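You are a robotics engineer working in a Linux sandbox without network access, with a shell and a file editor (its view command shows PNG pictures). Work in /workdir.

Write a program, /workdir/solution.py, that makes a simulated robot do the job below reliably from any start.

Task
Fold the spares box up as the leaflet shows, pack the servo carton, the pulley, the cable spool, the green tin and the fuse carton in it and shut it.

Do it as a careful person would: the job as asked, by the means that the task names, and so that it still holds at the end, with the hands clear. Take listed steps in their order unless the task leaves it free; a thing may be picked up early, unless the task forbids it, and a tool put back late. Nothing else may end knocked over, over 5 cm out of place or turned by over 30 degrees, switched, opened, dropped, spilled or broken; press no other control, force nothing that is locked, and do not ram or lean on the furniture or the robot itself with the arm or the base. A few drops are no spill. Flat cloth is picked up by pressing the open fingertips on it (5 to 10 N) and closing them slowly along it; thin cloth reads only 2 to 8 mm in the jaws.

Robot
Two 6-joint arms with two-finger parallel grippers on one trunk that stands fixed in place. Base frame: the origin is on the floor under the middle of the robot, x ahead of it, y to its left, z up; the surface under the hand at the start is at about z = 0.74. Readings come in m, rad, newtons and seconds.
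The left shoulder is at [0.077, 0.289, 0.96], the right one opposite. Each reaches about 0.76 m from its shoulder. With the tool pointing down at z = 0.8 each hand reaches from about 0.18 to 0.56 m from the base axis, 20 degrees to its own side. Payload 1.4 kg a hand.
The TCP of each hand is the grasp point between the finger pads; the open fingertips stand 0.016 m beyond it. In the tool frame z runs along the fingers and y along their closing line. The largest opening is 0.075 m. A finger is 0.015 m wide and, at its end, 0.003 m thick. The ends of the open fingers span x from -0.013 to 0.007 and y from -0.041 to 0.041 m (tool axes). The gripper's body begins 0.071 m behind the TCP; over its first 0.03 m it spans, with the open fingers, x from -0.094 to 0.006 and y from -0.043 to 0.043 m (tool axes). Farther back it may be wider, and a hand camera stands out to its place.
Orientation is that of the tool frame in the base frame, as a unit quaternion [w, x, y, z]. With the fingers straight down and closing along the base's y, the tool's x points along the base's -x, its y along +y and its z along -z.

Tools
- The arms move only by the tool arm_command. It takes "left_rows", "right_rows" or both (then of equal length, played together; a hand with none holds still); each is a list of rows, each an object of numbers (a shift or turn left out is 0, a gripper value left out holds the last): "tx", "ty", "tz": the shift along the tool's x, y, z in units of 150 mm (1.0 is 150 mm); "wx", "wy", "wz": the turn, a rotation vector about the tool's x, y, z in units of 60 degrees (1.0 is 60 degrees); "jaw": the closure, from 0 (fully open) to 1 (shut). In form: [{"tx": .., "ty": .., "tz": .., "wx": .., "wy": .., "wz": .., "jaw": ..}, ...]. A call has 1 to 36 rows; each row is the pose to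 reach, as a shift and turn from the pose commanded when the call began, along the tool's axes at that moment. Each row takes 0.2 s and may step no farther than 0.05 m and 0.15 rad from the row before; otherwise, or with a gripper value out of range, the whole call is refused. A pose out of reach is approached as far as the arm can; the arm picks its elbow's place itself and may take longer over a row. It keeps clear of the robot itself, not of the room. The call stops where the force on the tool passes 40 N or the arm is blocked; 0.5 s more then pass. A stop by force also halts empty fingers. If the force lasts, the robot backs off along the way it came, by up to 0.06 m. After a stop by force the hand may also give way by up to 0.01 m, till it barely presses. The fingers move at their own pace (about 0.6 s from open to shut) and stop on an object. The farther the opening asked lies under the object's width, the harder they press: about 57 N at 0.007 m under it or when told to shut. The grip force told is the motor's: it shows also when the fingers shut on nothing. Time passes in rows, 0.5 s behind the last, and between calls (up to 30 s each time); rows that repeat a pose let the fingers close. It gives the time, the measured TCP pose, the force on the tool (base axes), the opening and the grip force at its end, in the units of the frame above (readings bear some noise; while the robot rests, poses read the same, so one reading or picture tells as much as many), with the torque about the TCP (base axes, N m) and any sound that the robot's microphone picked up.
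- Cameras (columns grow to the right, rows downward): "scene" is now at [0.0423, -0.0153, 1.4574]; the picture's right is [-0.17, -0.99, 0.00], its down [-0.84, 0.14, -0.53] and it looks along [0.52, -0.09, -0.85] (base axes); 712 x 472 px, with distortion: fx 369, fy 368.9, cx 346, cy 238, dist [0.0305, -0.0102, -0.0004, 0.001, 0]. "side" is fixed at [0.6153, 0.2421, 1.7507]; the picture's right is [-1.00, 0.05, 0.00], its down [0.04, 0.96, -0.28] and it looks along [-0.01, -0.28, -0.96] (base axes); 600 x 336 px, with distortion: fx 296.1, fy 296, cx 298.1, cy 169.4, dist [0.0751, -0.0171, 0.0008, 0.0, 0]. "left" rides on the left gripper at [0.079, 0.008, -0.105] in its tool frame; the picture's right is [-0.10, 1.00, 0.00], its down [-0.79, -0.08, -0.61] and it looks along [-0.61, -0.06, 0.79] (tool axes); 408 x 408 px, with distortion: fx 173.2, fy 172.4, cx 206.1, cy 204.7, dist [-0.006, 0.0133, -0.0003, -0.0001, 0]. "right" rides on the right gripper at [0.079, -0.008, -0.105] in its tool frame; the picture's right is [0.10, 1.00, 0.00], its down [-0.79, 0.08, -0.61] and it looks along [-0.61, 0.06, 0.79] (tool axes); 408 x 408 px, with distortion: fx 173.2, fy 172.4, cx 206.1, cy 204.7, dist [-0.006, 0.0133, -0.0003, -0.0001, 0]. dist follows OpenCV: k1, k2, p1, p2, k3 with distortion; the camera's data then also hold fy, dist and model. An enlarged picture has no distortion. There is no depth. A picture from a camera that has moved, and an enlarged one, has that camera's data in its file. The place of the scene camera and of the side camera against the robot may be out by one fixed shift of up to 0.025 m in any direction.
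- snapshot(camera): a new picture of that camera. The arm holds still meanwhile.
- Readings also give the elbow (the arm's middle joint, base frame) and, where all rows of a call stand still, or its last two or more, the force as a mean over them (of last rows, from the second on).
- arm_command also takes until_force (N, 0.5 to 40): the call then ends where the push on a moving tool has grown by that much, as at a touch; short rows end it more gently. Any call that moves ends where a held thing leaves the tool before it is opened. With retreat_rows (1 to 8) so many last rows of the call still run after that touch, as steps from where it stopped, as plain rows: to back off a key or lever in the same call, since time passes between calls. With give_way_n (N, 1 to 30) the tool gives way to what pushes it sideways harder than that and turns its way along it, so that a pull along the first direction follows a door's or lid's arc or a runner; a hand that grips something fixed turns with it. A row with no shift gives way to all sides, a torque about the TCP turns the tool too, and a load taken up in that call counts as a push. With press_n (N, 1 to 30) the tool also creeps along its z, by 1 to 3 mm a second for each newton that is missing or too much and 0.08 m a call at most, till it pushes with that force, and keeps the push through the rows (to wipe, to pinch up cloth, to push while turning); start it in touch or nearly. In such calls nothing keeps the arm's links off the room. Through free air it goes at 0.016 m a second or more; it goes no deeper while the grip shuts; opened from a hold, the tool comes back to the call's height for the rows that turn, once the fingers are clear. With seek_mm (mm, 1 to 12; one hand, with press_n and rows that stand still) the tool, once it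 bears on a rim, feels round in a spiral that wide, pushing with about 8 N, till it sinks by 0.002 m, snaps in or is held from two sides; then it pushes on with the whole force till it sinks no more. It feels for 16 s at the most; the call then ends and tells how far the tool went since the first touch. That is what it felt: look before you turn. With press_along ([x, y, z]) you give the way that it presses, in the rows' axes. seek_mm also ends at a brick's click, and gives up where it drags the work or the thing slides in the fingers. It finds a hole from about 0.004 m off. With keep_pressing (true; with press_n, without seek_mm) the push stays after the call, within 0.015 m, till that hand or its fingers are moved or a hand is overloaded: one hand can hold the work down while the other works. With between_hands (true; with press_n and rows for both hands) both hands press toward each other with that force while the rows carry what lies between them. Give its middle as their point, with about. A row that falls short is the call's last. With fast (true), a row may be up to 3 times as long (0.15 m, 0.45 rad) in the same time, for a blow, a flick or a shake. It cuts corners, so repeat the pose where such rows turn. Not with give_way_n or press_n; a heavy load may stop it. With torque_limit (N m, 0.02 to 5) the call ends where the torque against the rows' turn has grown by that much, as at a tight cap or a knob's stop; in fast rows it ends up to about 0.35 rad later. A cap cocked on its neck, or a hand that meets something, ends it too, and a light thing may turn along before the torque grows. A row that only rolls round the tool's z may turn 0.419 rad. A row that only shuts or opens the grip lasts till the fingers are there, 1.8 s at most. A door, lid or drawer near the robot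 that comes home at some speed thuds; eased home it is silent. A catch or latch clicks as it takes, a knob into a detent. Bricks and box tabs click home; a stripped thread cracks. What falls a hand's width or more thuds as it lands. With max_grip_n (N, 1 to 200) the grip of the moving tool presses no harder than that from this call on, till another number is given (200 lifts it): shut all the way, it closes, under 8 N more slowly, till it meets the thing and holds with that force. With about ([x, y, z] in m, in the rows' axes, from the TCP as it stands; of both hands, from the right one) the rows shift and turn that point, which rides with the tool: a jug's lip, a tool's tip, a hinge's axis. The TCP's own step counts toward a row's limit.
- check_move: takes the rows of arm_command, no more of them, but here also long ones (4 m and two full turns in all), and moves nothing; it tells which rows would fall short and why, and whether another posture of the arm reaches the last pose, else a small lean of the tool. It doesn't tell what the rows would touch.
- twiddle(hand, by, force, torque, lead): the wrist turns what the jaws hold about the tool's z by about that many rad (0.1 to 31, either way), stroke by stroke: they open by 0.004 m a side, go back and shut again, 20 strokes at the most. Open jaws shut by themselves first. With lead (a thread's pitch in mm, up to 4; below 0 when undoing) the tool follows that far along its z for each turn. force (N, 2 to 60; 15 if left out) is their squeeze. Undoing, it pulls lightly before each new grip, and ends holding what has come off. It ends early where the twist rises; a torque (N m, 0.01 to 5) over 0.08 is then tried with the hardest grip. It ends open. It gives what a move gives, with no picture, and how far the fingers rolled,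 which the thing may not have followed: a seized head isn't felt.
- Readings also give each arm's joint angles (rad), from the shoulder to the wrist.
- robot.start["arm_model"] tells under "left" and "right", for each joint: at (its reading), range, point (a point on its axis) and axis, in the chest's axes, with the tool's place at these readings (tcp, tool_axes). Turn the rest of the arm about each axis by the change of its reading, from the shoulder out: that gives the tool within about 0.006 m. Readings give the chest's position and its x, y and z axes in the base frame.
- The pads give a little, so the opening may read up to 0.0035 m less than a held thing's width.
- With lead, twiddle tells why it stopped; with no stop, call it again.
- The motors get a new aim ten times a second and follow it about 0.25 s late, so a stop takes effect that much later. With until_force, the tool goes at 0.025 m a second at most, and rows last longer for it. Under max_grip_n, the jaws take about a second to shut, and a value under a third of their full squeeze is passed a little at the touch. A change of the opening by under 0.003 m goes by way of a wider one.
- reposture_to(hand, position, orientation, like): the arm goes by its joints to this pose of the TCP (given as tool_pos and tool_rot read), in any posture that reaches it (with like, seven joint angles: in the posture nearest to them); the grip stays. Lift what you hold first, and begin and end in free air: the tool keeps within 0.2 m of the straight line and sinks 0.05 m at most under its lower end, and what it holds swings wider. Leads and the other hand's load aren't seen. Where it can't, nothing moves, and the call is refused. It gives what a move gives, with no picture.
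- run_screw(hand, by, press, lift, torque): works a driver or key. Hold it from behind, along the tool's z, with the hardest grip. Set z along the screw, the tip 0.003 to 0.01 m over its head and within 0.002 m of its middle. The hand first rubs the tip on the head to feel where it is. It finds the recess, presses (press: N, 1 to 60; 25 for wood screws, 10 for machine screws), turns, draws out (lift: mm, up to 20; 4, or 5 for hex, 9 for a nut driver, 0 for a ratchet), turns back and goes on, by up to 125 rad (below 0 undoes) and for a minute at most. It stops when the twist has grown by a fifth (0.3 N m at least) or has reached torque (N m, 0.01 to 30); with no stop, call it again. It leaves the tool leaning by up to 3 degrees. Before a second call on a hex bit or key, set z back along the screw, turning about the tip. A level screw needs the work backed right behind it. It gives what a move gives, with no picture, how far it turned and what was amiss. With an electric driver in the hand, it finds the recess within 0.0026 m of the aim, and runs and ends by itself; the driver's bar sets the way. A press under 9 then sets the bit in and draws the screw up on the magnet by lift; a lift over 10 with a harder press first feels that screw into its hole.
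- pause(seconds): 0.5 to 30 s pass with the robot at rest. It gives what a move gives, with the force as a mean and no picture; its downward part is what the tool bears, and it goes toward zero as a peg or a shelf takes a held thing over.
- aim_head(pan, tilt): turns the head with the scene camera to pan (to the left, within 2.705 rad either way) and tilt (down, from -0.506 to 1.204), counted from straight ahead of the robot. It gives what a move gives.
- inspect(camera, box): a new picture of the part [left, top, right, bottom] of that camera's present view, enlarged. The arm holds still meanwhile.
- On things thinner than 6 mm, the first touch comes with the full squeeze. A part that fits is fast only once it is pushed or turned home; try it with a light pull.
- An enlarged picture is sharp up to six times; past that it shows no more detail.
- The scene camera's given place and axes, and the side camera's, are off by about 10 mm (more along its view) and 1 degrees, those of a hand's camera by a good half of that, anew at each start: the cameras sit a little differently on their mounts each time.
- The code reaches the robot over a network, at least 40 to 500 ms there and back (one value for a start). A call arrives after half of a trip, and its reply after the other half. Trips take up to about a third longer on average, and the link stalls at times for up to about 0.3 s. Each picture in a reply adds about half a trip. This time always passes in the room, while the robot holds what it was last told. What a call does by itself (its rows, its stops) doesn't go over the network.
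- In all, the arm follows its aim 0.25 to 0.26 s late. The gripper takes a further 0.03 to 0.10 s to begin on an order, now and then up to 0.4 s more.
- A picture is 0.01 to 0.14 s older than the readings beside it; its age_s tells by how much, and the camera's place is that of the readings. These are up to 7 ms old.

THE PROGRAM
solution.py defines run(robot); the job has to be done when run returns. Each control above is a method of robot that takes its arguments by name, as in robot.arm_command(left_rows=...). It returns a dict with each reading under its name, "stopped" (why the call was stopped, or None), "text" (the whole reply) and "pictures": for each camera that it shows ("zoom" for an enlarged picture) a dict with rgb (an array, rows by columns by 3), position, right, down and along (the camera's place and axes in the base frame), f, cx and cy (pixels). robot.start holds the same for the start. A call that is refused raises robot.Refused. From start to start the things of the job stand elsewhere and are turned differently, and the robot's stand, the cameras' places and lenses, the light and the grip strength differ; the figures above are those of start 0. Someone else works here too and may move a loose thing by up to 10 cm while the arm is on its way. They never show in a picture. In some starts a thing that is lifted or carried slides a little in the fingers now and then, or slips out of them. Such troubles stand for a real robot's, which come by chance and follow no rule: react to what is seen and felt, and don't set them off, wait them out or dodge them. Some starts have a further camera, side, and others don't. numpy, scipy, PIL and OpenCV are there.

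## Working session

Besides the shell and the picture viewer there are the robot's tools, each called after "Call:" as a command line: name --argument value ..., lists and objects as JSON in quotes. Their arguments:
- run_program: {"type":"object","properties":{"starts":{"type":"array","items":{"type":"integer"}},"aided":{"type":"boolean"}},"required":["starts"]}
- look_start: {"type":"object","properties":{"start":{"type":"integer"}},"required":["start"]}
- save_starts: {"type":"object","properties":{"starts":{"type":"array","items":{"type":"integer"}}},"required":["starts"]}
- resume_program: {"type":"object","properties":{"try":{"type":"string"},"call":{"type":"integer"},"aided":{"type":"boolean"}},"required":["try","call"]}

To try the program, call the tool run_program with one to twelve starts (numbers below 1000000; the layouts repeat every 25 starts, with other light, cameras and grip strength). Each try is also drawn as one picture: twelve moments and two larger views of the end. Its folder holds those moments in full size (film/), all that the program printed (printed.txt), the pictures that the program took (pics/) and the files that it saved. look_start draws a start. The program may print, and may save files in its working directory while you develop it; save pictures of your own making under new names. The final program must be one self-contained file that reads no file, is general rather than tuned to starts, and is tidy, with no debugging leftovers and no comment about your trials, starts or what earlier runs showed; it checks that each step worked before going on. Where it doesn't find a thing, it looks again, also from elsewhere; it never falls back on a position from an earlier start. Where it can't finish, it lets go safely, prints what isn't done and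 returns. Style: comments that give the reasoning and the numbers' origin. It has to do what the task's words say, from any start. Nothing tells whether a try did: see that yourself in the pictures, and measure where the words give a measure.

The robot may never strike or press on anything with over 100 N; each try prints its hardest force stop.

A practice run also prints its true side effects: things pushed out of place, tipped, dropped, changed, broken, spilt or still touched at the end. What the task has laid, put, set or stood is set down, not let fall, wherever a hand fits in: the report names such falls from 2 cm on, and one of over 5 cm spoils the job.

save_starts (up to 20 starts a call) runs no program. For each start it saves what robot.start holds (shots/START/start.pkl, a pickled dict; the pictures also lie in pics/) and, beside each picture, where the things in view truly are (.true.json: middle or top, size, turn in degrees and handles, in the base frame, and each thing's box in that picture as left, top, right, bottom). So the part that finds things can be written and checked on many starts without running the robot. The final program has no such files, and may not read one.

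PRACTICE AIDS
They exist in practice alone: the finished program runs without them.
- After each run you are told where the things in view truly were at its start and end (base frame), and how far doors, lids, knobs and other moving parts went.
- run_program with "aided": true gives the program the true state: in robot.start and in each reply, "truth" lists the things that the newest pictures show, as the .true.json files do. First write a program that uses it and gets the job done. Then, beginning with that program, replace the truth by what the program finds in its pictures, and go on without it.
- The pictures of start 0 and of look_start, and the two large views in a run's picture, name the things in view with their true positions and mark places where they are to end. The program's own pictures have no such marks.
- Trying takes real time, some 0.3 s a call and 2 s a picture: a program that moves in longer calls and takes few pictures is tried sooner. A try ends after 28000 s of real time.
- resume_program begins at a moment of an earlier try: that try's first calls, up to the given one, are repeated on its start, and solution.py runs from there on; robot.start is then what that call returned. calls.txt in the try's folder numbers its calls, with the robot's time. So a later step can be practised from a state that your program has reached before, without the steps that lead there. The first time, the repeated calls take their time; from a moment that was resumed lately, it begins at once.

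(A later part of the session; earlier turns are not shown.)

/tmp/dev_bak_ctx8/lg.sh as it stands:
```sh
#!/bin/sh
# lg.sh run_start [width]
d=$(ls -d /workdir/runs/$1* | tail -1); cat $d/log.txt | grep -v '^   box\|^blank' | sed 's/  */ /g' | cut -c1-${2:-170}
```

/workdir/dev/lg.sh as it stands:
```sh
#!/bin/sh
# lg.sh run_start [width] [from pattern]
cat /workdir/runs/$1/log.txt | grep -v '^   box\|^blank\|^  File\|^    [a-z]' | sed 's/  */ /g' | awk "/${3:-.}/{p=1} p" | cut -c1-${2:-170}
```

```bash
cd /workdir/dev; cp ../solution.py old/solution_070.py; for d in /workdir/runs/070_*; do echo "$(basename $d): $(grep '^FAILED\|^CRASH\|Failed\|Error\|^DONE\|VARIANT\|^miss\|!! miss' $d/log.txt | cut -c1-75 | tr '\n' '|')"; done; ./lg.sh 070_start9 150 | tail -32; cat /workdir/runs/070_*/texts.txt | cut -d' ' -f2- | sed 's/[-0-9.]//g' | cut -c1-110 | sort | uniq -c | sort -rn | grep -v "_tool_\|_ft_\|_grip\|_joint\|elbow\|_wrist\|chest" | head -30
```

```text
070_start0:    !! miss 9 left 31 (-4 3 0) False|   !! miss 16 left 15 (0 -2 0) False|   !! miss 22 left 18 (-2 3 0) False|   !! miss 36 right 25 (3 1 0) False|   !! miss 51 right 18 (-3 -3 21) False|   !! miss 64 right 17 (1 -1 0) False|   !! miss 69 right 17 (-3 1 20) False|   !! miss 96 right 28 (3 -0 -1) False|   !! miss 97 right 24 (3 -0 0) False|   !! miss 102 right 20 (2 1 0) False|   !! miss 105 right 16 (-2 1 1) False|   !! miss 108 right 15 (2 0 -0) False|   !! miss 116 right 24 (2 -0 -0) False|   !! miss 120 right 22 (2 -1 19) False|   !! miss 122 right 20 (2 -1 5) False|   !! miss 136 right 24 (-3 1 -0) False|   !! miss 145 right 29 (-4 -0 -0) False|   !! miss 149 left 27 (-3 2 0) False|   !! miss 149 right 17 (2 -0 16) False|   !! miss 151 left 20 (-2 2 1) False|   !! miss 152 left 39 (-3 4 0) False|   !!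 miss 153 left 29 (-1 1 0) True|   !! miss 154 left 36 (0 -0 -1) True|   !! miss 158 left 19 (2 -2 1) True|   !! miss 177 right 25 (-3 -2 2) False|   !! miss 188 left 22 (1 -2 0) False|   !! miss 192 right 19 (2 1 -0) False|   !! miss 197 right 16 (2 1 -1) False|   !! miss 200 right 18 (1 1 3) False|   !! miss 208 right 25 (-5 5 12) False|   !! miss 211 right 16 (-2 -2 -1) False|   !! miss 213 right 19 (-1 -2 1) False|   !! miss 217 right 21 (2 2 1) False|   !! miss 227 right 21 (3 1 -1) False|   !! miss 233 left 23 (-2 2 -0) False|   !! miss 248 right 17 (-2 0 17) False|   !! miss 252 left 21 (-2 2 4) False|   !! miss 258 right 18 (1 1 0) False|   !! miss 272 right 35 (-4 -2 -1) False|   !! miss 275 right 23 (-2 -1 0) False|   !! miss 286 right 23 (-4 0 8) False|FAILED the back wall would not stay bent |   !! miss 329 left 18 (0 -2 1) False|   !! miss 332 left 38 (-2 4 -0) False|   !! miss 335 left 65 (1 -4 -0) True|   !! miss 336 left 43 (-1 3 20) True|   !! miss 337 left 16 (1 -5 18) True|   !! miss 340 left 26 (2 -3 -0) True|   !! miss 346 left 20 (1 -2 5) True|== VARIANT 20|   !! miss 355 right 27 (-2 -3 1) False|   !! miss 358 right 15 (-1 -2 0) False|   !! miss 364 right 19 (-1 -2 0) False|   !! miss 375 right 16 (-2 -0 21) False|   !! miss 379 right 20 (-2 -2 0) False|   !! miss 381 right 20 (-2 -2 -1) False|   !! miss 384 left 19 (-2 1 0) False|   !! miss 389 left 29 (-3 2 -0) False|   !! miss 390 left 34 (4 -2 -0) False|   !! miss 392 left 78 (-4 2 1) True|   !! miss 393 left 41 (6 2 23) True|   !! miss 394 left 16 (5 3 23) True|   !! miss 395 left 20 (-4 3 2) True|   !! miss 398 left 40 (-4 3 -0) True|   !! miss 399 left 62 (6 -0 25) True|   !! miss 401 left 15 (-2 1 -0) True|   !! miss 409 left 34 (-3 2 -1) True|   !! miss 410 left 21 (-0 0 0) True|   !! miss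 412 left 39 (1 -1 1) True|   !! miss 413 left 27 (-0 2 20) True|   !! miss 414 left 19 (-1 1 20) True|   !! miss 415 left 39 (-2 3 4) True|   !! miss 416 left 21 (-0 0 -0) True|   !! miss 418 left 37 (3 -3 0) True|   !! miss 420 left 32 (-0 -0 -1) True|   !! miss 425 right 24 (3 1 1) False|   !! miss 437 left 37 (5 0 0) False|   !! miss 438 left 46 (-1 1 0) True|   !! miss 439 left 28 (-4 0 1) True|   !! miss 441 left 23 (-4 -0 3) True|   !! miss 442 left 16 (1 -1 4) True|   !! miss 446 left 16 (-2 2 -1) True|   !! miss 456 left 26 (2 -2 -0) False|   !! miss 458 left 25 (-2 1 -0) False|   !! miss 464 left 30 (3 -2 -0) False|   !! miss 466 left 21 (-2 0 -1) False|FAILED the box does not look as it should |   !! miss 494 left 27 (4 0 -0) False|FAILED the box does not look as it should |   !! miss 512 left 27 (-3 2 -0) False|   !! miss 513 left 31 (-4 2 -2) False|   !! miss 526 right 23 (-3 -2 -0) False|   !! miss 531 right 17 (-1 -1 -1) False|   !! miss 542 left 33 (-4 1 2) False|   !! miss 543 left 24 (-1 1 0) True|   !! miss 544 left 18 (-1 1 -1) True|   !! miss 545 left 46 (2 -2 -0) True|   !! miss 550 left 29 (-3 1 -0) False|FAILED the box does not look as it should |   !! miss 555 left 21 (-2 1 -0) False|   !! miss 574 right 21 (2 2 1) False|   !! miss 578 left 43 (-5 2 0) False|   !! miss 581 left 15 (-2 1 0) False|   !! miss 590 left 19 (-2 1 -2) False|   !! miss 594 left 27 (4 -1 -0) False|   !! miss 595 left 38 (5 -0 0) False|   !! miss 599 left 27 (-4 0 0) False|   !! miss 605 left 21 (-3 1 -0) False|   !! miss 626 left 20 (-2 3 4) False|   !! miss 648 left 22 (-2 1 0) False|   !! miss 658 left 41 (-3 4 -0) False|   !! miss 659 left 47 (1 -0 0) True|   !! miss 660 left 23 (2 -2 -1) True|   !! miss 662 left 26 (2 -3 -0) True|   !! miss 667 left 18 (-1 1 -1) False|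   !! miss 681 left 25 (3 -1 -1) False|   !! miss 687 left 23 (-4 3 6) False|   !! miss 690 left 47 (-4 1 0) False|   !! miss 691 left 43 (0 0 -0) True|   !! miss 692 left 24 (3 1 0) True|   !! miss 695 left 21 (-2 -0 0) False|   !! miss 700 left 31 (-5 2 5) False|   !! miss 702 left 40 (-1 2 8) True|   !! miss 704 left 24 (5 -1 -1) True|   !! miss 705 left 38 (5 -1 0) True|   !! miss 706 left 30 (-1 0 0) True|   !! miss 742 right 15 (-1 -2 2) False|DONE|miss [ 5.2 15.4 40.2 77.6]|
070_start12:    !! miss 25 right 25 (-3 -3 0) False|   !! miss 35 right 18 (3 -1 -0) False|   !! miss 37 right 17 (-2 -1 -1) False|   !! miss 56 right 17 (-4 -6 19) False|   !! miss 64 right 20 (-2 0 -1) False|   !! miss 71 right 15 (-2 0 1) True|   !! miss 74 right 16 (-2 -1 19) True|   !! miss 93 right 31 (-4 -1 1) False|   !! miss 96 right 24 (-0 -0 1) True|   !! miss 97 right 39 (2 3 21) True|   !! miss 98 right 15 (-2 7 23) True|   !! miss 99 right 25 (-2 -2 0) True|   !! miss 105 right 33 (-4 -2 1) True|   !! miss 106 right 17 (-1 -2 0) True|   !! miss 108 right 35 (0 1 -0) True|   !! miss 111 right 48 (-6 -2 1) True|   !! miss 112 right 24 (-2 -0 0) True|   !! miss 114 right 36 (-1 0 1) True|   !! miss 115 right 19 (1 3 20) True|   !! miss 120 right 39 (4 1 0) True|   !! miss 121 right 56 (-2 3 19) True|   !! miss 122 right 18 (5 5 17) True|   !! miss 124 right 27 (-5 -2 0) True|   !! miss 126 right 32 (2 1 -0) True|   !! miss 127 right 32 (-0 4 18) True|   !! miss 132 right 27 (-3 -3 -0) True|   !! miss 134 right 16 (4 5 18) True|   !! miss 135 right 24 (3 0 -0) True|   !! miss 136 right 24 (-3 -2 0) True|   !! miss 140 right 17 (2 0 17) True|   !! miss 156 left 23 (2 -3 0) False|   !! miss 176 right 21 (2 -2 1) False|   !! miss 177 left 24 (-3 2 0) False|   !! miss 194 right 28 (4 -1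 -1) False|   !! miss 203 right 21 (-2 -2 1) False|   !! miss 205 right 15 (-2 0 0) False|   !! miss 218 right 16 (-2 -0 -1) False|   !! miss 227 right 20 (-2 -1 -1) False|   !! miss 229 right 19 (-2 -1 1) False|   !! miss 231 right 17 (-2 6 19) False|   !! miss 234 right 30 (-3 -3 -0) False|   !! miss 236 right 25 (-1 -1 2) True|   !! miss 237 right 50 (1 3 22) True|   !! miss 240 right 37 (-3 -3 0) True|   !! miss 241 right 49 (3 2 -0) True|   !! miss 243 right 58 (-3 -2 -0) True|   !! miss 244 right 39 (1 5 20) True|   !! miss 247 right 22 (-4 -1 2) True|   !! miss 254 right 23 (-3 -2 0) True|   !! miss 255 right 16 (-2 -2 -0) True|   !! miss 284 left 17 (-3 2 5) False|   !! miss 289 left 23 (-3 3 6) False|   !! miss 310 right 17 (-1 -2 -0) False|FAILED the tray has fallen back |   !! miss 359 right 16 (-2 -2 9) False|   !! miss 365 right 19 (-3 -4 9) False|FAILED the back wall would not stay bent |   !! miss 385 right 22 (-3 -4 8) False|FAILED the back wall would not stay bent |   !! miss 396 right 18 (-2 -2 2) False|== VARIANT 19|   !! miss 422 right 20 (-2 1 2) False|   !! miss 426 right 24 (2 -1 0) False|   !! miss 433 right 18 (2 -0 -1) False|   !! miss 443 right 21 (-2 -2 -1) False|FAILED the tray has fallen back |   !! miss 452 right 17 (-1 -2 -2) False|   !! miss 457 right 24 (-1 -2 1) False|   !! miss 464 right 17 (-2 -1 -0) False|   !! miss 482 right 15 (1 0 1) False|   !! miss 493 right 20 (1 2 6) True|   !! miss 496 right 21 (3 -0 -0) True|   !! miss 507 right 17 (-0 1 5) True|   !! miss 513 right 18 (0 1 10) True|   !! miss 525 right 26 (-3 0 0) False|   !! miss 534 right 18 (-6 2 19) False|   !! miss 535 right 19 (1 1 2) False|   !! miss 541 right 17 (0 2 0) False|   !! miss 544 right 17 (-1 -1 -0) False|   !! miss 562 right 21 (-2 0 0) False|   !! miss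 563 right 16 (-2 -0 -0) False|   !! miss 579 right 21 (3 -2 2) False|   !! miss 584 right 24 (3 2 0) False|   !! miss 592 right 19 (-2 -2 -2) False|   !! miss 601 left 17 (2 -0 -1) False|   !! miss 614 left 18 (3 -1 -1) False|   !! miss 621 left 26 (-2 3 -1) False|   !! miss 642 left 17 (2 0 -0) False|   !! miss 659 left 42 (-5 1 -0) False|   !! miss 668 left 25 (2 -2 -1) False|   !! miss 711 left 19 (-2 2 0) False|   !! miss 715 left 17 (3 4 1) False|   !! miss 727 left 17 (2 -1 0) False|   !! miss 730 left 23 (-2 2 -1) False|DONE|miss [ 4.8 13.4 35.3 58.2]|
070_start13:    !! miss 15 left 23 (2 -2 -0) False|   !! miss 36 right 21 (-3 0 0) False|   !! miss 49 right 29 (-3 -2 -0) False|   !! miss 119 right 30 (-3 -2 22) True|   !! miss 120 right 19 (1 -3 17) True|   !! miss 121 right 25 (2 -3 17) True|   !! miss 122 right 26 (0 -1 -0) True|   !! miss 123 right 22 (0 1 -0) True|   !! miss 125 right 18 (-2 -0 1) True|   !! miss 126 right 31 (1 1 13) True|   !! miss 130 right 17 (2 2 -2) True|   !! miss 135 right 15 (-1 -2 19) True|   !! miss 139 right 16 (2 0 0) True|   !! miss 142 right 15 (-2 -3 17) True|   !! miss 144 right 21 (2 2 -1) True|   !! miss 148 right 22 (-4 -1 17) True|   !! miss 150 right 20 (3 0 6) True|   !! miss 158 left 20 (2 -2 0) False|   !! miss 160 left 15 (-0 2 17) False|   !! miss 160 right 16 (-2 0 0) False|   !! miss 170 right 21 (1 3 0) False|   !! miss 182 right 15 (-2 -1 17) False|   !! miss 187 left 15 (1 -1 0) False|   !! miss 190 right 15 (-2 0 0) False|   !! miss 195 left 25 (-2 2 1) False|   !! miss 241 right 19 (-4 -1 20) False|   !! miss 243 right 23 (1 3 0) False|   !! miss 262 left 36 (-3 3 1) False|   !! miss 263 left 34 (3 2 3) True|   !! miss 271 left 20 (2 5 1) True|   !! miss 275 left 26 (-2 2 2) True|   !! miss 276 left 20 (-2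 2 0) True|   !! miss 278 left 15 (-1 1 0) True|   !! miss 279 left 16 (-1 2 -0) True|   !! miss 283 left 32 (-2 3 6) True|   !! miss 284 left 36 (1 -5 7) True|   !! miss 285 left 15 (-0 1 9) True|   !! miss 287 left 18 (0 -2 0) True|   !! miss 290 right 17 (-2 0 18) True|   !! miss 291 left 19 (-0 1 -4) True|   !! miss 298 right 26 (-4 -1 0) False|   !! miss 299 right 17 (2 0 -1) False|   !! miss 300 right 16 (-2 -0 14) False|   !! miss 308 left 22 (0 -2 4) True|   !! miss 309 left 15 (1 -1 4) True|   !! miss 311 left 34 (2 -3 1) True|FAILED the tabs did not click home rfe=90 lfe=90 wt=78 iw=101 fw=90 rs=89 l|   !! miss 312 left 18 (1 -1 -0) True|   !! miss 313 left 30 (-0 0 0) True|   !! miss 323 right 21 (-3 -0 -0) False|   !! miss 328 right 20 (1 1 3) False|   !! miss 342 left 35 (-7 6 3) False|   !! miss 343 left 32 (0 0 -0) True|   !! miss 346 left 18 (-1 1 2) True|   !! miss 348 right 15 (-2 0 18) True|   !! miss 349 left 33 (4 -2 -1) True|   !! miss 350 left 29 (0 -0 0) True|   !! miss 351 left 34 (-0 0 -0) True|   !! miss 359 right 24 (-3 -1 1) False|   !! miss 366 right 31 (-3 -3 0) False|   !! miss 394 right 22 (-7 -1 19) True|   !! miss 401 right 22 (-4 -1 19) True|   !! miss 406 right 19 (-1 1 -0) True|== VARIANT 21|   !! miss 414 right 33 (-3 1 -1) True|   !! miss 420 right 28 (-3 0 -1) False|   !! miss 432 right 16 (-2 1 1) False|   !! miss 440 right 23 (-3 0 0) False|   !! miss 443 right 21 (3 -1 0) False|   !! miss 452 right 19 (-2 -1 -0) False|   !! miss 455 right 19 (1 2 -0) False|   !! miss 460 right 20 (1 2 -2) False|   !! miss 466 right 17 (2 1 1) False|   !! miss 474 right 23 (2 2 1) False|   !! miss 477 right 15 (1 2 -1) False|   !! miss 485 right 19 (-3 -1 -0) False|   !! miss 502 right 17 (-2 0 -0) False|   !! miss 508 right 17 (2 0 -1) False|   !!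 miss 514 left 18 (1 -2 -0) False|   !! miss 518 left 16 (2 3 4) False|   !! miss 520 left 30 (-1 4 -0) False|   !! miss 526 right 17 (-2 -2 0) False|   !! miss 528 right 28 (-2 -2 -0) False|   !! miss 530 right 16 (-2 -1 1) False|   !! miss 546 right 16 (-0 -1 -0) False|   !! miss 549 right 24 (2 1 -0) False|   !! miss 555 right 15 (1 -0 0) False|   !! miss 558 right 39 (-2 -5 0) False|   !! miss 561 right 25 (-1 -3 0) False|   !! miss 577 right 27 (-2 -3 0) False|   !! miss 615 left 22 (2 -2 -1) False|   !! miss 649 left 24 (-1 3 0) False|   !! miss 653 left 18 (0 4 1) False|   !! miss 655 left 23 (-0 3 1) False|   !! miss 659 left 18 (-1 -0 2) False|   !! miss 663 left 16 (0 3 3) False|   !! miss 665 left 20 (-0 2 4) False|   !! miss 671 left 18 (1 -2 2) False|   !! miss 676 left 33 (-2 9 4) False|   !! miss 677 left 22 (1 4 5) True|   !! miss 679 left 38 (1 5 12) True|   !! miss 681 left 24 (0 6 10) True|   !! miss 683 left 24 (0 7 13) True|   !! miss 695 left 15 (-1 5 2) True|   !! miss 696 left 23 (-2 6 3) True|FAILED a hand was stopped at the lid lf=91 bw=86 l=82 box (354 -307 741 -22|   !! miss 708 left 18 (0 -2 0) False|   !! miss 716 right 15 (2 -1 -0) False|   !! miss 720 left 15 (-1 1 0) False|DONE|miss [ 5.  14.8 32.  38.8]|
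070_start20:    !! miss 12 left 35 (-3 4 -0) False|   !! miss 16 left 15 (2 -0 0) False|   !! miss 22 left 17 (1 -0 1) False|   !! miss 49 right 28 (-4 -2 0) False|   !! miss 55 right 23 (-2 -3 1) False|   !! miss 57 right 16 (2 7 19) False|   !! miss 62 right 20 (-3 -1 20) False|   !! miss 72 right 18 (-3 -0 1) False|   !! miss 76 right 18 (-1 -0 18) False|   !! miss 94 right 17 (-6 -4 22) False|   !! miss 95 right 19 (2 1 -1) False|   !! miss 100 right 24 (-8 -5 20) False|   !! miss 102 right 16 (0 0 -1) True|   !! miss 104 right 23 (-1 -0 3) True|   !! miss 116 right 18 (-6 -3 19) True|   !! miss 117 right 16 (2 -0 2) True|   !! miss 121 right 15 (-2 -1 23) True|   !! miss 123 right 23 (-5 -2 20) True|   !! miss 130 right 16 (-2 -0 -0) True|   !! miss 135 right 21 (-4 0 15) True|   !! miss 136 right 15 (-3 -1 19) True|   !! miss 139 right 16 (2 0 -1) True|   !! miss 142 right 16 (-2 -0 18) True|   !! miss 145 right 15 (1 1 1) True|   !! miss 153 left 19 (2 -1 17) False|   !! miss 159 left 16 (1 -1 17) False|   !! miss 165 right 18 (-2 -0 0) False|   !! miss 166 right 23 (-3 -2 18) False|   !! miss 167 left 16 (-2 2 0) False|   !! miss 185 right 21 (-3 -0 -1) False|   !! miss 189 left 23 (-2 2 0) False|   !! miss 192 right 16 (-2 -0 18) False|   !! miss 201 left 18 (-0 2 16) False|   !! miss 212 right 19 (-2 -0 -0) False|   !! miss 214 right 29 (-3 -2 1) False|   !! miss 218 right 22 (-3 -1 0) False|   !! miss 219 right 30 (-3 -3 -1) False|   !! miss 222 right 38 (-0 2 24) True|   !! miss 233 right 25 (-3 -2 -0) True|   !! miss 239 right 17 (-3 -1 1) True|   !! miss 240 right 17 (-3 -1 0) True|   !! miss 248 right 22 (2 2 1) False|   !! miss 250 right 32 (4 2 -0) False|   !! miss 252 right 30 (1 1 -0) True|   !! miss 257 right 17 (-1 -2 17) False|   !! miss 263 left 17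 (2 -1 -1) False|   !! miss 265 left 16 (2 -0 -0) False|   !! miss 273 right 19 (-2 0 18) False|   !! miss 274 left 24 (-1 2 -1) False|   !! miss 274 right 15 (-1 -1 17) False|   !! miss 290 right 19 (-2 -2 0) False|   !! miss 303 right 23 (-2 -2 1) False|   !! miss 305 right 25 (-3 -1 4) False|== VARIANT 16|   !! miss 315 right 18 (-1 -4 20) False|   !! miss 316 right 16 (-0 -4 21) False|   !! miss 332 right 19 (-2 1 0) False|   !! miss 337 right 19 (-2 0 0) False|FAILED the tray has fallen back |   !! miss 373 right 22 (-3 1 0) False|   !! miss 377 right 21 (0 -2 21) False|   !! miss 379 right 21 (-3 1 1) False|   !! miss 382 right 23 (3 -0 -1) False|   !! miss 392 right 15 (-1 -0 19) False|   !! miss 393 right 20 (-2 1 2) False|   !! miss 402 right 17 (-6 3 18) False|   !! miss 403 right 25 (3 1 -0) False|   !! miss 410 right 23 (3 -0 -1) False|   !! miss 423 right 24 (3 0 5) False|   !! miss 441 right 32 (-4 -2 0) False|   !! miss 454 left 25 (-2 2 -0) False|   !! miss 462 left 19 (2 -1 0) False|   !! miss 464 left 22 (-3 -2 -1) False|   !! miss 467 left 45 (-5 1 -1) False|   !! miss 471 left 26 (-3 1 0) False|   !! miss 474 left 29 (3 -0 1) False|   !! miss 479 left 50 (-4 4 -1) False|   !! miss 482 left 18 (-0 2 -0) False|   !! miss 494 right 22 (3 1 -0) False|   !! miss 503 right 19 (-1 -1 -1) False|   !! miss 508 right 15 (1 1 0) False|   !! miss 510 right 34 (3 3 -1) False|   !! miss 511 right 35 (-1 -0 1) True|   !! miss 524 left 20 (-2 2 0) False|   !! miss 531 left 41 (-3 4 -1) False|   !! miss 543 right 44 (-3 -4 0) False|   !! miss 544 right 41 (-1 -0 3) True|FAILED the fingers met something beside the servo carton |   !! miss 546 right 25 (2 2 1) True|   !! miss 549 right 18 (3 -2 0) False|   !! miss 575 right 15 (-2 0 -0) False|   !! miss 585 left 17 (-3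 2 5) False|   !! miss 590 left 41 (3 -2 1) False|   !! miss 591 left 48 (-1 2 -0) True|   !! miss 599 left 19 (-2 2 1) False|   !! miss 601 left 21 (-2 2 0) False|   !! miss 627 left 23 (2 -2 -0) False|   !! miss 637 right 16 (-7 -4 26) False|   !! miss 639 right 16 (-6 -4 25) False|   !! miss 653 left 34 (-3 7 1) False|   !! miss 654 left 35 (1 2 0) True|   !! miss 657 left 20 (-1 5 -4) True|   !! miss 659 left 22 (-2 6 -3) True|   !! miss 663 left 16 (2 -1 0) True|FAILED the lid's flap would not go in lf=90 l=89 bw=87 box (348 -158 741 17|   !! miss 686 left 18 (-2 2 0) True|   !! miss 700 right 15 (-2 -1 2) False|DONE|miss [ 5.1 14.7 34.4 50.5]|
< truncated lines 6-7 >
...NT 22|   !! miss 502 right 24 (-2 -2 0) False|   !! miss 505 right 33 (-4 -2 0) False|   !! miss 506 right 27 (-0 0 0) True|   !! miss 509 right 39 (1 2 24) True|   !! miss 511 right 25 (-2 -2 1) True|   !! miss 517 right 19 (2 1 -0) True|   !! miss 518 right 16 (-2 -1 1) True|   !! miss 520 right 21 (-2 -1 0) True|   !! miss 525 right 15 (-2 -1 0) True|   !! miss 545 right 21 (2 1 -0) False|   !! miss 547 right 17 (2 -0 -0) False|   !! miss 550 right 21 (-3 -1 0) False|   !! miss 558 right 18 (2 1 -1) False|   !! miss 559 right 31 (4 3 -1) False|   !! miss 561 right 54 (-2 -1 1) True|   !! miss 569 right 18 (1 0 -0) True|   !! miss 587 right 18 (2 -2 2) False|   !! miss 605 right 16 (-2 -1 2) False|   !! miss 609 right 16 (-0 -0 1) False|   !! miss 623 right 20 (-3 -1 -1) False|FAILED no hand can get at the fuse carton |   !! miss 643 right 16 (2 1 -0) False|   !! miss 647 right 23 (-2 -2 0) False|   !! miss 660 left 23 (-3 0 -1) False|   !! miss 670 right 15 (1 1 0) False|   !! miss 697 right 32 (3 3 -1) False|   !! miss 699 right 35 (0 -1 -0) True|   !! miss 701 right 21 (0 2 1) True|   !! miss 705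 right 16 (1 -0 0) True|   !! miss 714 right 20 (-3 -1 1) False|   !! miss 717 right 33 (4 2 -0) False|   !! miss 718 right 34 (-1 -0 1) True|FAILED the fingers met something beside the servo carton |   !! miss 731 left 19 (-3 1 -1) False|   !! miss 735 right 50 (-5 -4 -0) False|   !! miss 741 right 47 (5 3 0) False|   !! miss 742 right 49 (1 -0 0) True|FAILED the fingers met something beside the servo carton |   !! miss 744 right 25 (-2 -1 -0) True|   !! miss 757 right 24 (-2 -1 0) False|   !! miss 760 right 28 (3 2 -0) False|   !! miss 762 right 17 (-2 -0 -1) False|   !! miss 766 right 39 (5 2 -1) False|   !! miss 767 right 46 (1 1 -0) True|   !! miss 805 right 34 (3 3 1) False|   !! miss 806 right 26 (1 -0 -0) True|   !! miss 815 right 17 (1 -2 -1) False|   !! miss 843 left 19 (-1 2 -1) False|   !! miss 847 left 18 (-0 7 -1) False|   !! miss 851 left 43 (3 -2 0) False|   !! miss 853 left 31 (-1 5 -3) True|   !! miss 855 left 15 (1 5 -3) True|   !! miss 864 left 15 (-1 0 0) True|   !! miss 865 left 23 (-1 0 -1) True|   !! miss 867 left 30 (-1 7 0) True|   !! miss 870 left 37 (-0 7 2) True|   !! miss 871 left 28 (0 2 -0) True|   !! miss 875 left 16 (-2 3 -2) True|   !! miss 877 left 20 (0 4 -1) True|   !! miss 879 left 24 (1 -1 -1) True|   !! miss 879 right 18 (2 -0 2) False|   !! miss 882 left 24 (-0 -0 0) True|   !! miss 883 left 16 (-1 -0 -1) True|   !! miss 885 left 19 (-0 -0 -0) True|   !! miss 886 left 17 (-0 1 0) True|   !! miss 889 left 28 (1 -1 0) True|DONE|miss [  4.8  15.   38.  104.3]|
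070_start5:    !! miss 12 left 34 (-5 2 1) False|   !! miss 23 left 23 (-2 3 0) False|   !! miss 53 right 23 (2 2 -1) False|   !! miss 62 right 16 (-2 -1 1) False|   !! miss 65 right 30 (3 2 1) False|   !! miss 66 right 19 (1 -1 0) True|   !! miss 68 right 52 (-2 -1 0) True|   !! miss 69 right 36 (2 1 22) True|   !! miss 79 right 16 (3 1 3) True|   !! miss 82 right 20 (-2 -1 -1) True|   !! miss 85 right 19 (2 -1 -0) False|   !! miss 89 right 34 (-5 -1 1) False|   !! miss 91 right 39 (0 -0 1) True|   !! miss 94 right 16 (1 1 0) True|   !! miss 100 right 21 (-3 -1 1) True|   !! miss 105 right 19 (3 1 17) True|   !! miss 108 right 21 (-3 -1 0) True|   !! miss 109 right 16 (1 -0 -1) True|   !! miss 119 left 38 (-3 4 -0) False|   !! miss 123 left 30 (-3 2 18) False|   !! miss 128 left 17 (-2 1 17) False|   !! miss 136 right 21 (-2 -0 1) False|   !! miss 160 right 24 (-3 1 2) False|   !! miss 189 right 21 (-3 -1 1) False|   !! miss 195 right 25 (3 2 -0) False|   !! miss 201 right 20 (-2 -1 0) False|   !! miss 208 right 32 (-3 -3 1) False|   !! miss 209 right 17 (-0 -1 0) True|   !! miss 211 right 43 (1 2 -0) True|   !! miss 217 right 15 (2 1 2) False|   !! miss 237 left 20 (-3 3 6) False|   !! miss 238 left 18 (-2 3 8) False|   !! miss 240 left 20 (-2 2 13) False|   !! miss 241 left 16 (-3 4 17) False|   !! miss 255 left 17 (-2 1 3) False|   !! miss 258 left 25 (-3 1 0) False|   !! miss 265 left 27 (-2 2 -1) False|   !! miss 275 right 18 (-2 1 1) False|   !! miss 293 right 26 (2 -2 1) False|   !! miss 301 right 16 (1 -1 -0) False|== VARIANT 17|   !! miss 314 right 31 (-4 1 0) False|   !! miss 315 right 48 (3 -2 22) True|   !! miss 318 right 19 (3 -1 -1) True|   !! miss 321 right 28 (-0 -3 18) True|   !! miss 322 right 15 (2 -6 17) True|   !! miss 323 right 30 (-3 -0 -0) True|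   !! miss 326 right 18 (3 -1 -1) True|   !! miss 329 right 25 (-2 0 0) True|   !! miss 332 right 44 (-4 2 0) True|   !! miss 333 right 53 (3 -3 21) True|   !! miss 335 right 28 (-2 1 -1) True|   !! miss 349 right 17 (3 0 -1) True|   !! miss 352 right 24 (-3 0 -0) True|   !! miss 360 right 27 (4 1 1) False|   !! miss 370 right 21 (2 -1 0) False|   !! miss 375 right 18 (-7 -2 19) False|   !! miss 376 right 16 (2 0 1) False|   !! miss 381 right 19 (-3 -1 20) False|   !! miss 384 right 22 (2 1 -1) False|   !! miss 390 right 20 (2 -0 5) False|   !! miss 395 right 24 (-3 1 -1) False|   !! miss 413 right 16 (2 1 0) False|   !! miss 414 right 19 (-2 -0 -1) False|   !! miss 437 left 22 (-3 1 1) False|   !! miss 447 left 20 (2 -1 1) False|   !! miss 448 left 35 (3 -3 0) False|   !! miss 449 left 50 (-2 1 4) True|   !! miss 454 left 30 (2 -3 -0) False|   !! miss 458 left 38 (-3 4 2) False|   !! miss 459 left 40 (0 -0 1) True|   !! miss 461 left 36 (-4 1 0) True|   !! miss 465 left 19 (-2 1 0) False|   !! miss 468 left 31 (-4 1 -1) False|   !! miss 469 left 31 (1 -1 0) True|   !! miss 473 left 28 (-2 3 0) False|   !! miss 489 left 19 (-2 0 -1) False|   !! miss 492 left 40 (4 -3 -0) False|   !! miss 493 left 57 (-2 2 4) True|   !! miss 498 left 20 (-1 1 -1) False|   !! miss 500 left 17 (-1 2 -0) False|   !! miss 504 left 17 (2 0 1) False|   !! miss 511 left 15 (-2 1 1) False|   !! miss 561 right 23 (-3 2 -2) False|   !! miss 579 right 19 (-2 -1 3) False|DONE|miss [ 4.8 14.3 38.5 56.8]|
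070_start7:    !! miss 17 left 17 (-1 2 -0) False|   !! miss 19 left 15 (1 -1 0) False|   !! miss 48 right 32 (-4 -3 0) False|   !! miss 49 right 46 (3 2 22) True|   !! miss 51 right 15 (-1 -2 1) True|   !! miss 54 right 20 (-2 -2 0) True|   !! miss 57 right 20 (-2 -2 2) True|   !! miss 63 right 27 (-2 -3 0) True|   !! miss 64 right 15 (-2 -1 1) True|   !! miss 66 right 37 (-3 -4 1) True|   !! miss 67 right 49 (-1 1 20) True|   !! miss 79 right 24 (-1 -3 2) True|   !! miss 82 right 16 (-1 -1 1) True|   !! miss 100 right 15 (2 1 -0) False|   !! miss 102 right 21 (-6 -5 19) False|   !! miss 103 right 20 (2 0 0) False|   !! miss 109 right 22 (2 -0 -0) False|   !! miss 115 right 16 (1 1 1) False|   !! miss 120 right 23 (2 -0 1) True|   !! miss 128 right 29 (2 -1 5) True|   !! miss 129 right 25 (2 0 -1) True|   !! miss 136 right 28 (1 0 4) True|   !! miss 137 right 19 (1 1 0) True|   !! miss 140 right 17 (1 -0 19) True|   !! miss 141 right 20 (1 0 20) True|   !! miss 142 right 20 (1 -0 10) True|   !! miss 143 right 21 (2 1 -1) True|   !! miss 146 right 26 (2 -1 21) True|   !! miss 147 right 21 (1 0 21) True|   !! miss 148 right 30 (2 0 7) True|   !! miss 175 left 17 (-1 1 -0) False|   !! miss 190 right 16 (2 0 -0) False|   !! miss 196 right 17 (2 0 0) False|   !! miss 220 right 20 (-1 -1 2) False|   !! miss 232 right 20 (3 -1 18) False|   !! miss 235 right 17 (-2 1 -0) False|   !! miss 249 right 25 (-3 -0 -1) False|   !! miss 250 right 19 (-2 -0 0) False|   !! miss 251 right 25 (-3 -1 -0) False|   !! miss 252 right 24 (-3 -0 0) False|   !! miss 264 left 28 (-3 2 -1) False|   !! miss 275 left 18 (-1 1 -1) False|   !! miss 282 right 23 (1 2 20) True|   !! miss 283 right 16 (1 2 18) True|   !! miss 291 left 16 (-1 1 2) True|   !! miss 295 left 30 (3 -3 -0) True|   !! miss 296 left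 31 (0 -0 -0) True|   !! miss 298 right 29 (-4 -1 -1) False|   !! miss 305 right 20 (1 2 -0) False|   !! miss 318 right 26 (3 -0 2) False|   !! miss 325 right 17 (-3 -2 18) False|   !! miss 346 right 18 (1 -1 4) False|== VARIANT 18|   !! miss 351 right 18 (2 -0 -0) False|   !! miss 356 right 15 (-2 2 0) False|   !! miss 362 right 19 (-2 1 0) False|   !! miss 371 right 25 (-3 0 -0) False|   !! miss 381 right 31 (4 1 -0) False|   !! miss 382 right 47 (-4 -1 0) True|   !! miss 385 right 18 (1 1 0) True|   !! miss 388 right 18 (-1 -2 -0) False|   !! miss 391 right 16 (0 1 1) False|   !! miss 397 right 30 (2 3 -1) False|   !! miss 402 right 19 (-3 1 20) False|   !! miss 403 right 19 (-0 3 1) False|   !! miss 406 right 26 (-2 -2 1) False|   !! miss 417 right 15 (0 2 4) False|   !! miss 443 right 17 (-2 -2 0) False|   !! miss 445 right 32 (-3 -2 0) False|   !! miss 446 right 54 (2 2 0) True|   !! miss 447 right 50 (-3 -3 0) True|   !! miss 448 right 33 (-0 -0 5) True|   !! miss 451 right 17 (3 1 4) True|   !! miss 465 right 27 (-3 -3 0) False|   !! miss 469 right 22 (3 3 -1) False|   !! miss 480 right 17 (2 2 -0) False|   !! miss 483 right 15 (1 2 -0) False|   !! miss 484 right 16 (0 2 0) False|   !! miss 503 left 30 (-1 2 -2) False|   !! miss 512 left 33 (5 -2 -0) False|   !! miss 513 left 27 (1 -1 -1) True|   !! miss 514 left 27 (1 -1 0) True|   !! miss 515 left 46 (-1 -0 -1) True|   !! miss 517 left 37 (-6 3 1) True|   !! miss 519 left 39 (-1 0 3) True|   !! miss 521 left 22 (0 0 -0) True|   !! miss 522 left 15 (0 -1 -1) True|   !! miss 525 left 16 (-1 2 -0) False|   !! miss 530 left 46 (4 -4 -1) False|   !! miss 531 left 89 (-3 4 0) True|   !! miss 532 left 31 (0 0 -1) True|   !! miss 550 left 23 (-2 2 -1) False|   !! miss 551 left 42 (-3 5 -0) False|   !! miss 554 left 19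 (-1 1 -1) False|   !! miss 558 left 20 (-1 1 -1) False|   !! miss 574 right 24 (-1 -2 -1) False|FAILED the fingers missed the tray's rim |   !! miss 579 right 17 (-1 -2 -1) False|   !! miss 582 right 17 (2 -1 1) False|   !! miss 593 right 18 (-1 -2 -1) False|   !! miss 599 right 15 (-2 -0 1) False|   !! miss 601 right 15 (-2 0 2) False|   !! miss 602 right 23 (2 2 -1) False|   !! miss 609 left 19 (-1 1 -0) False|   !! miss 613 left 20 (-2 1 0) False|   !! miss 629 left 18 (-1 2 -0) False|   !! miss 641 left 30 (-2 6 -3) False|DONE|miss [ 4.8 15.1 36.7 89. ]|
070_start9:    !! miss 5 left 17 (2 -1 -0) False|   !! miss 9 left 18 (1 -2 -0) False|   !! miss 15 left 16 (-0 2 -0) False|   !! miss 17 left 28 (3 -3 0) False|   !! miss 39 right 27 (-3 -2 0) False|   !! miss 49 right 16 (-4 -5 23) False|   !! miss 51 right 16 (-2 -0 1) False|   !! miss 55 right 16 (-3 -3 23) False|   !! miss 62 right 18 (-2 -1 23) False|   !! miss 66 right 25 (3 0 -0) False|   !! miss 68 right 20 (-3 -2 19) False|   !! miss 71 right 25 (3 1 -0) False|   !! miss 77 right 28 (4 -1 4) False|   !! miss 80 right 18 (2 1 -1) False|   !! miss 85 right 41 (-5 0 -0) False|miss [ 6.6 16.7 28.4 41.1]|CRASH e, key.load[:3] + drag) for box in path[1:last + 1]], step=12, turn=4|
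 fit right 607 1.0 rs7(1)
 rest 7 rs=8
 !! miss 55 right 16 (-3 -3 23) False
56 stroke 62 at(115 2 19) lag(-0 -2 1) w55.6 F(6 -2 20) rs=55 box (459 -188 741 -116 0) 
 fit right 594 0.99 rs21(1)
 rest 21 rs=24
 !! miss 62 right 18 (-2 -1 23) False
62 stroke 57 at(111 3 17) lag(-1 -3 2) w46.6 F(2 -1 23) rs=74 
 fit right 573 1.0 rs32(1)
 rest 32 rs=35 box (461 -185 741 -117 0)
 !! miss 66 right 25 (3 0 -0) False
 !! miss 68 right 20 (-3 -2 19) False
68 stroke 49 at(102 1 15) lag(0 -1 2) w39.8 F(3 -2 19) rs=96 box (460 -187 741 -117 0) 
70 held at(94 1 11) lag(-1 -1 1) w22.5 F(2 -1 21) rs=121 
 !! miss 71 right 25 (3 1 -0) False
 fit right 592 0.98 rs68(0)
 rest 68 rs=70
76 over 145 at(75 2 13) lag(-2 -2 -1) w35.1 F(1 -0 21) rs=137 rbe=-6 rfe=-6 
 !! miss 77 right 28 (4 -1 4) False
 fit right 690 0.97 rs80(0)
 rest 80 rs=82 rbe=-1 rfe=-0 box (463 -182 741 -117 0)
saved right_side after call 79
place (440 -260 0) (23 20 17 11 10 20) evals 37 cost 468
 !! miss 80 right 18 (2 1 -1) False
 fit right 332 0.99 rs81(2)
84 holds at(110 30 22) lag(1 0 0) w2.0 F(-1 -0 1) rs=90 
 !! miss 85 right 41 (-5 0 -0) False
miss [ 6.6 16.7 28.4 41.1]
CRASH e, key.load[:3] + drag) for box in path[1:last + 1]], step=12, turn=4, hold=1):
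 CALLS[0]+=1;r=getattr(s.r,n)(**k)
Refused: row 1 steps farther than a row can; nothing moved

      9 time_s: 
      9 taken
      9 right_mean force: [, , ]
      9 right joints allow a turn about the tool's z of: [, ]
      9 left_mean force: [, , ]
      9 left joints allow a turn about the tool's z of: [, ]
      9 head pan, tilt: [, ]
      9  times; it has an f, cx and cy of its own
      6 stops so far: , the hardest at  N
      6 stopped in row  (right hand): the force on the tool passed its limit at  N (the readings are from after the st
      4 stopped in row  (left hand): the held thing left the tool; the commanded pose is now the measured one
      2 stopped in row  (left hand): the arm was blocked (hand on something outside); the commanded pose is now the me
```

View /workdir/runs/070_start5/film.png

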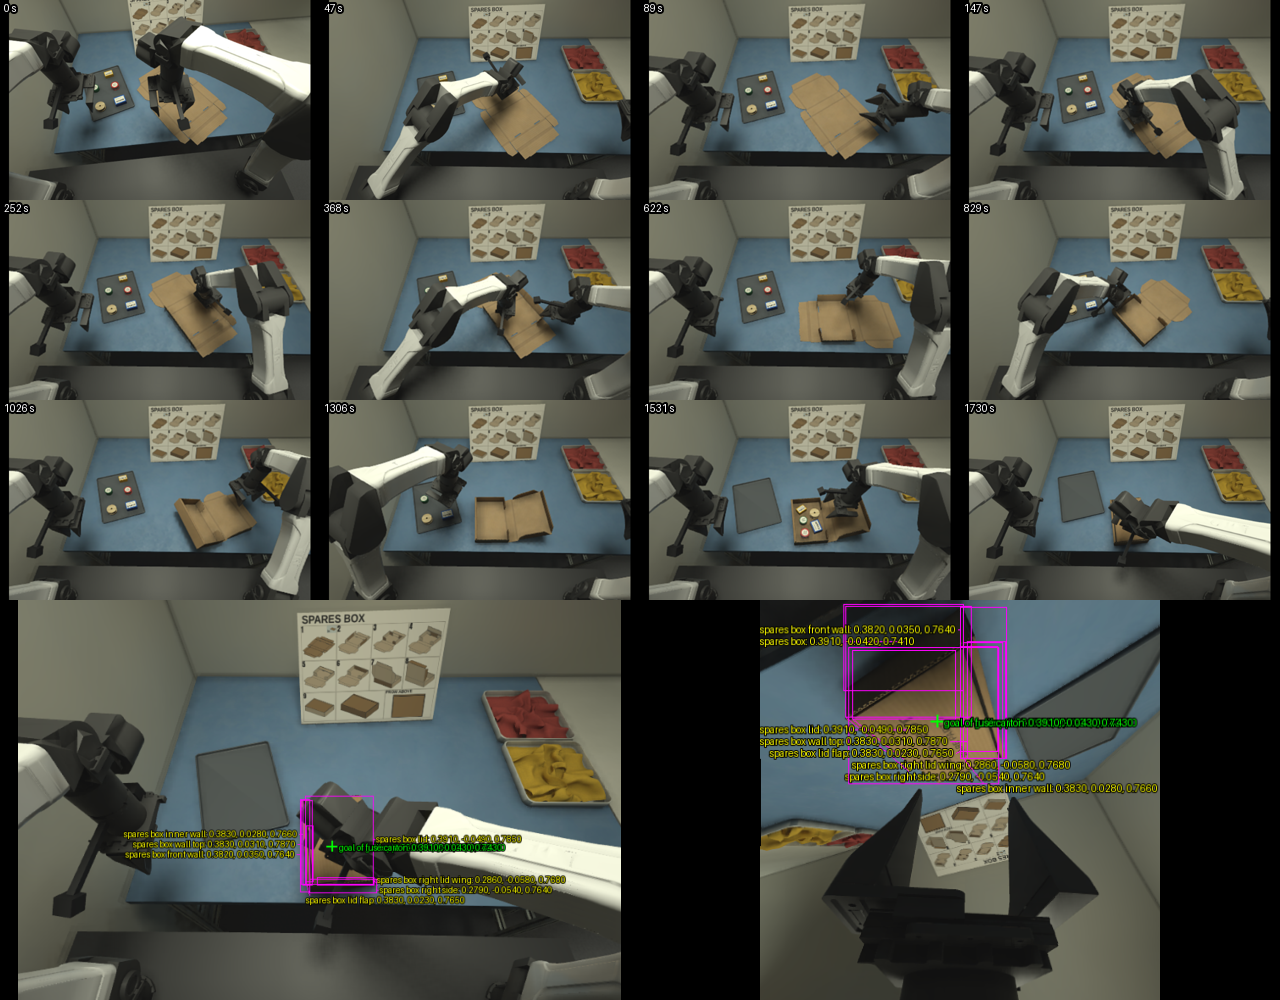

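```bash
cd /workdir/dev; sed -i "s/grep -v '^   box/grep -v '!! miss\\\\|^   box/" lg.sh; for s in 0 3 5 7 12 13 20 22; do f=/workdir/runs/070_start$s/log.txt; echo "$s: $(grep -c PRESSED $f) pressed; $(grep 'VARIANT' $f) $(grep -B3 'saved flap' $f | grep ' rest' | tr -s ' ') | $(grep ' left ' $f | grep tab | tail -1 | cut -c1-30) | $(grep ' later' $f | tail -1 | grep -o ' b[0-9].* tip[^)]*)') | $(grep '^FAILED' $f | cut -c8-42 | tr '\n' '|')"; done; for s in 0 3 5 7 12 13 20 22; do grep -A8 '^count' /workdir/runs/070_start$s/log.txt | grep 'spy' | awk '{printf "%s ", $NF}'; echo; done
```

```text
0: 1 pressed; == VARIANT 20  | 270 left 89.5,79.9,99.1 tab -6 |  | the back wall would not stay bent |the box does not look as it should |the box does not look as it should |the box does not look as it should |
3: 1 pressed; == VARIANT 22  rest 63 lf=64 box (310 -350 781 -20 31) | 352 left 89.4,82.9,96.1 tab -6 |  | the right side would not fold rs=71|the back wall would not stay bent |the back wall would not stay bent |the tray has fallen back box (302 -|no hand can get at the fuse carton |the fingers met something beside th|the fingers met something beside th|
5: 1 pressed; == VARIANT 17  | 258 left 89.4,80.2,98.7 tab -6 |  | 
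7: 1 pressed; == VARIANT 18  rest 52 lf=54 box (326 -178 787 -157 36) | 295 left 89.4,82.1,96.9 tab -6 |  | the fingers missed the tray's rim |
12: 1 pressed; == VARIANT 19  rest 60 lf=61 | 307 left 89.3,87.8,91.3 tab -6 |  | the tray has fallen back |the back wall would not stay bent |the back wall would not stay bent |the tray has fallen back |
13: 1 pressed; == VARIANT 21  | 353 left 89.4,79.9,99.0 tab -6 |  | the tabs did not click home rfe=90 |a hand was stopped at the lid lf=91|
20: 1 pressed; == VARIANT 16  rest 57 lf=58 | 288 left 89.5,79.4,99.5 tab -6 |  b87.4 l93.4 hinge(88 46) f86.3 at(-54 45) tip(-56 10) | the tray has fallen back |the fingers met something beside th|the lid's flap would not go in lf=9|
22: 1 pressed; == VARIANT 15  rest 51 lf=51 box (366 -154 788 160 37) | 253 left 89.4,82.2,96.8 tab -6 |  b87.4 l95.2 hinge(76 46) f84.4 at(-68 40) tip(-68 5) | the tray has fallen back |the tray has fallen back rlw=13|the cable spool slipped out of the |
0.97 0.95 0.99 0.8 0.83 0.7 0.9 0.38 0.97 0.99 
0.48 0.95 0.98 0.85 0.98 0.62 0.95 0.99 0.94 0.99 
0.33 0.94 0.98 0.86 0.99 0.51 0.94 0.99 0.93 1.0 
0.39 0.95 0.98 0.56 0.98 0.61 0.95 0.99 0.73 1.0 0.41 0.95 0.98 0.63 0.98 0.67 0.95 0.99 0.68 1.0 
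0.97 0.93 0.98 0.72 0.97 0.28 0.93 0.58 0.94 0.99 
0.61 0.94 0.96 0.81 0.98 0.76 0.94 0.99 0.91 0.99 
0.47 0.89 0.97 0.73 0.98 0.66 0.89 0.98 0.93 1.0 
0.79 0.97 0.99 0.81 0.9 0.26 0.94 0.38 0.96 0.99 
```

```bash
cd /workdir/dev; ./lg.sh 070_start5 165 '^== lid' | cut -d' ' -f2-
```

```text
lid right 23 cost 0.9 [(np.float64(0.9), 0)] t 1576
(0 -9 4) (-0 -4 -9) (7 -7 -3) (-2 2 -10) {'back': 23, 'lid': 0, 'flap': 64}
fit left 764 0.97 lbe88(2) b32(1) lw95(1) l-2(1)
swing at(275 65) lag(1 -0 4) F(1 -0) box(2 -11 2 0) l-1.4 hinge(105 25) f61.7 at(229 95) tip(227 130) r-31 gap39.5 
swing at(245 101) lag(1 3 3) F(2 -0) box(2 -11 2 0) l0.9 hinge(99 32) f61.7 at(202 131) tip(192 165) r-39 gap28.6 
swing at(203 130) lag(1 5 4) F(2 -0) box(2 -12 2 0) l3.4 hinge(90 39) f61.7 at(161 163) tip(142 193) r-48 gap15.1 
swing at(153 132) lag(2 7 0) F(1 1) box(2 -11 2 0) l6.4 hinge(81 44) f61.7 at(113 183) tip(87 207) r-61 gap-12.4 
swing at(112 122) lag(1 7 -3) F(1 0) box(2 -11 2 0) b85.2 l6.9 hinge(70 46) f61.7 at(65 189) tip(33 204) r-69 gap-42.0 
swing at(92 115) lag(1 5 -4) F(1 1) box(2 -11 2 0) b90.6 l12.1 hinge(65 46) f61.7 at(34 186) tip(-0 196) r-79 gap-53.6 
swing at(80 102) lag(1 2 -3) F(2 2) box(2 -12 2 0) b90.6 l23.5 hinge(65 46) f61.7 at(6 177) tip(-29 179) r-81 gap-73.6 
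swing at(65 93) lag(2 2 -4) F(1 2) box(2 -12 2 0) b90.6 l36.3 hinge(65 46) f61.7 at(-22 161) tip(-56 155) r-77 gap-84.1 
swing at(58 65) lag(3 10 -6) F(1 3) box(2 -12 2 0) b90.6 l57.3 hinge(65 46) f61.7 at(-56 123) tip(-87 106) r-73 gap-110.5 
swing at(42 55) lag(1 1 3) F(2 2) box(2 -12 2 0) b90.6 l72.9 hinge(65 46) f61.7 at(-72 87) tip(-97 62) r-60 gap-107.7 
lower 71 0 at(42 55) lag(1 1 3) F(2 2) box(2 -12 2 0) b90.6 l72.9 hinge(65 46) f61.7 at(-72 87) tip(-97 62) r-60 gap-107.7 
ready at(44 56) lag(1 -1 1) F(-0 2) box(2 -12 2 0) b90.5 l71.5 hinge(65 46) f61.7 at(-71 91) tip(-96 66) r-58 gap-109.6 
pushed at(36 62) lag(-1 7 -5) F(5 4) box(4 -16 2 0) b89.6 l67.5 hinge(61 46) f115.1 at(-71 102) tip(-69 67) r47 gap-109.1 
settled at(39 60) lag(-0 5 -3) F(2 5) box(4 -16 2 0) b87.5 l71.2 hinge(63 46) f112.7 at(-71 98) tip(-69 63) r46 gap-111.4 
lower 82 0 at(40 47) lag(0 4 -4) F(3 9) box(3 -15 2 0) b86.1 l82.3 hinge(65 46) f106.4 at(-75 75) tip(-73 40) r36 gap-117.1 
lower 82 2.5 at(40 45) lag(0 4 -2) F(2 9) box(3 -15 2 0) b86.1 l82.8 hinge(65 46) f105.8 at(-75 74) tip(-73 39) r36 gap-117.2 
off at(42 39) lag(1 1 2) F(-1 3) box(3 -15 2 0) b86.8 l88.6 hinge(65 46) f89.6 at(-78 58) tip(-80 23) r13 gap-125.2 
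lower 91 0 at(42 33) lag(1 1 -1) F(-2 2) box(3 -15 2 0) b87.2 l93.1 hinge(65 46) f86.5 at(-79 46) tip(-81 11) r7 gap-126.1 
left at(53 99) lag(-3 0 4) F(-1 -0) box(3 -14 2 0) b87.3 l93.9 hinge(65 46) f85.8 at(-78 44) tip(-80 9) r-61 gap-132.3 
fit right 410 0.95 b82(1) f61(1) l97(1)
later at(-27 179) lag(-1 0 1) F(-1 -0) box(9 -8 2 0) l93.9 hinge(71 46) f85.8 at(-72 44) tip(-74 9) r-139 gap-44.2 
later at(-27 179) lag(-1 -0 1) F(-0 0) box(9 -8 2 0) l93.9 hinge(71 46) f85.8 at(-72 44) tip(-74 9) r-139 gap-44.5 
later at(-26 179) lag(-1 -0 1) F(-0 0) box(9 -8 2 0) l93.9 hinge(71 46) f85.8 at(-72 44) tip(-74 9) r-139 gap-44.5 
lid after call 621
DONE
[ 4.8 14.3 38.5 56.8]
```

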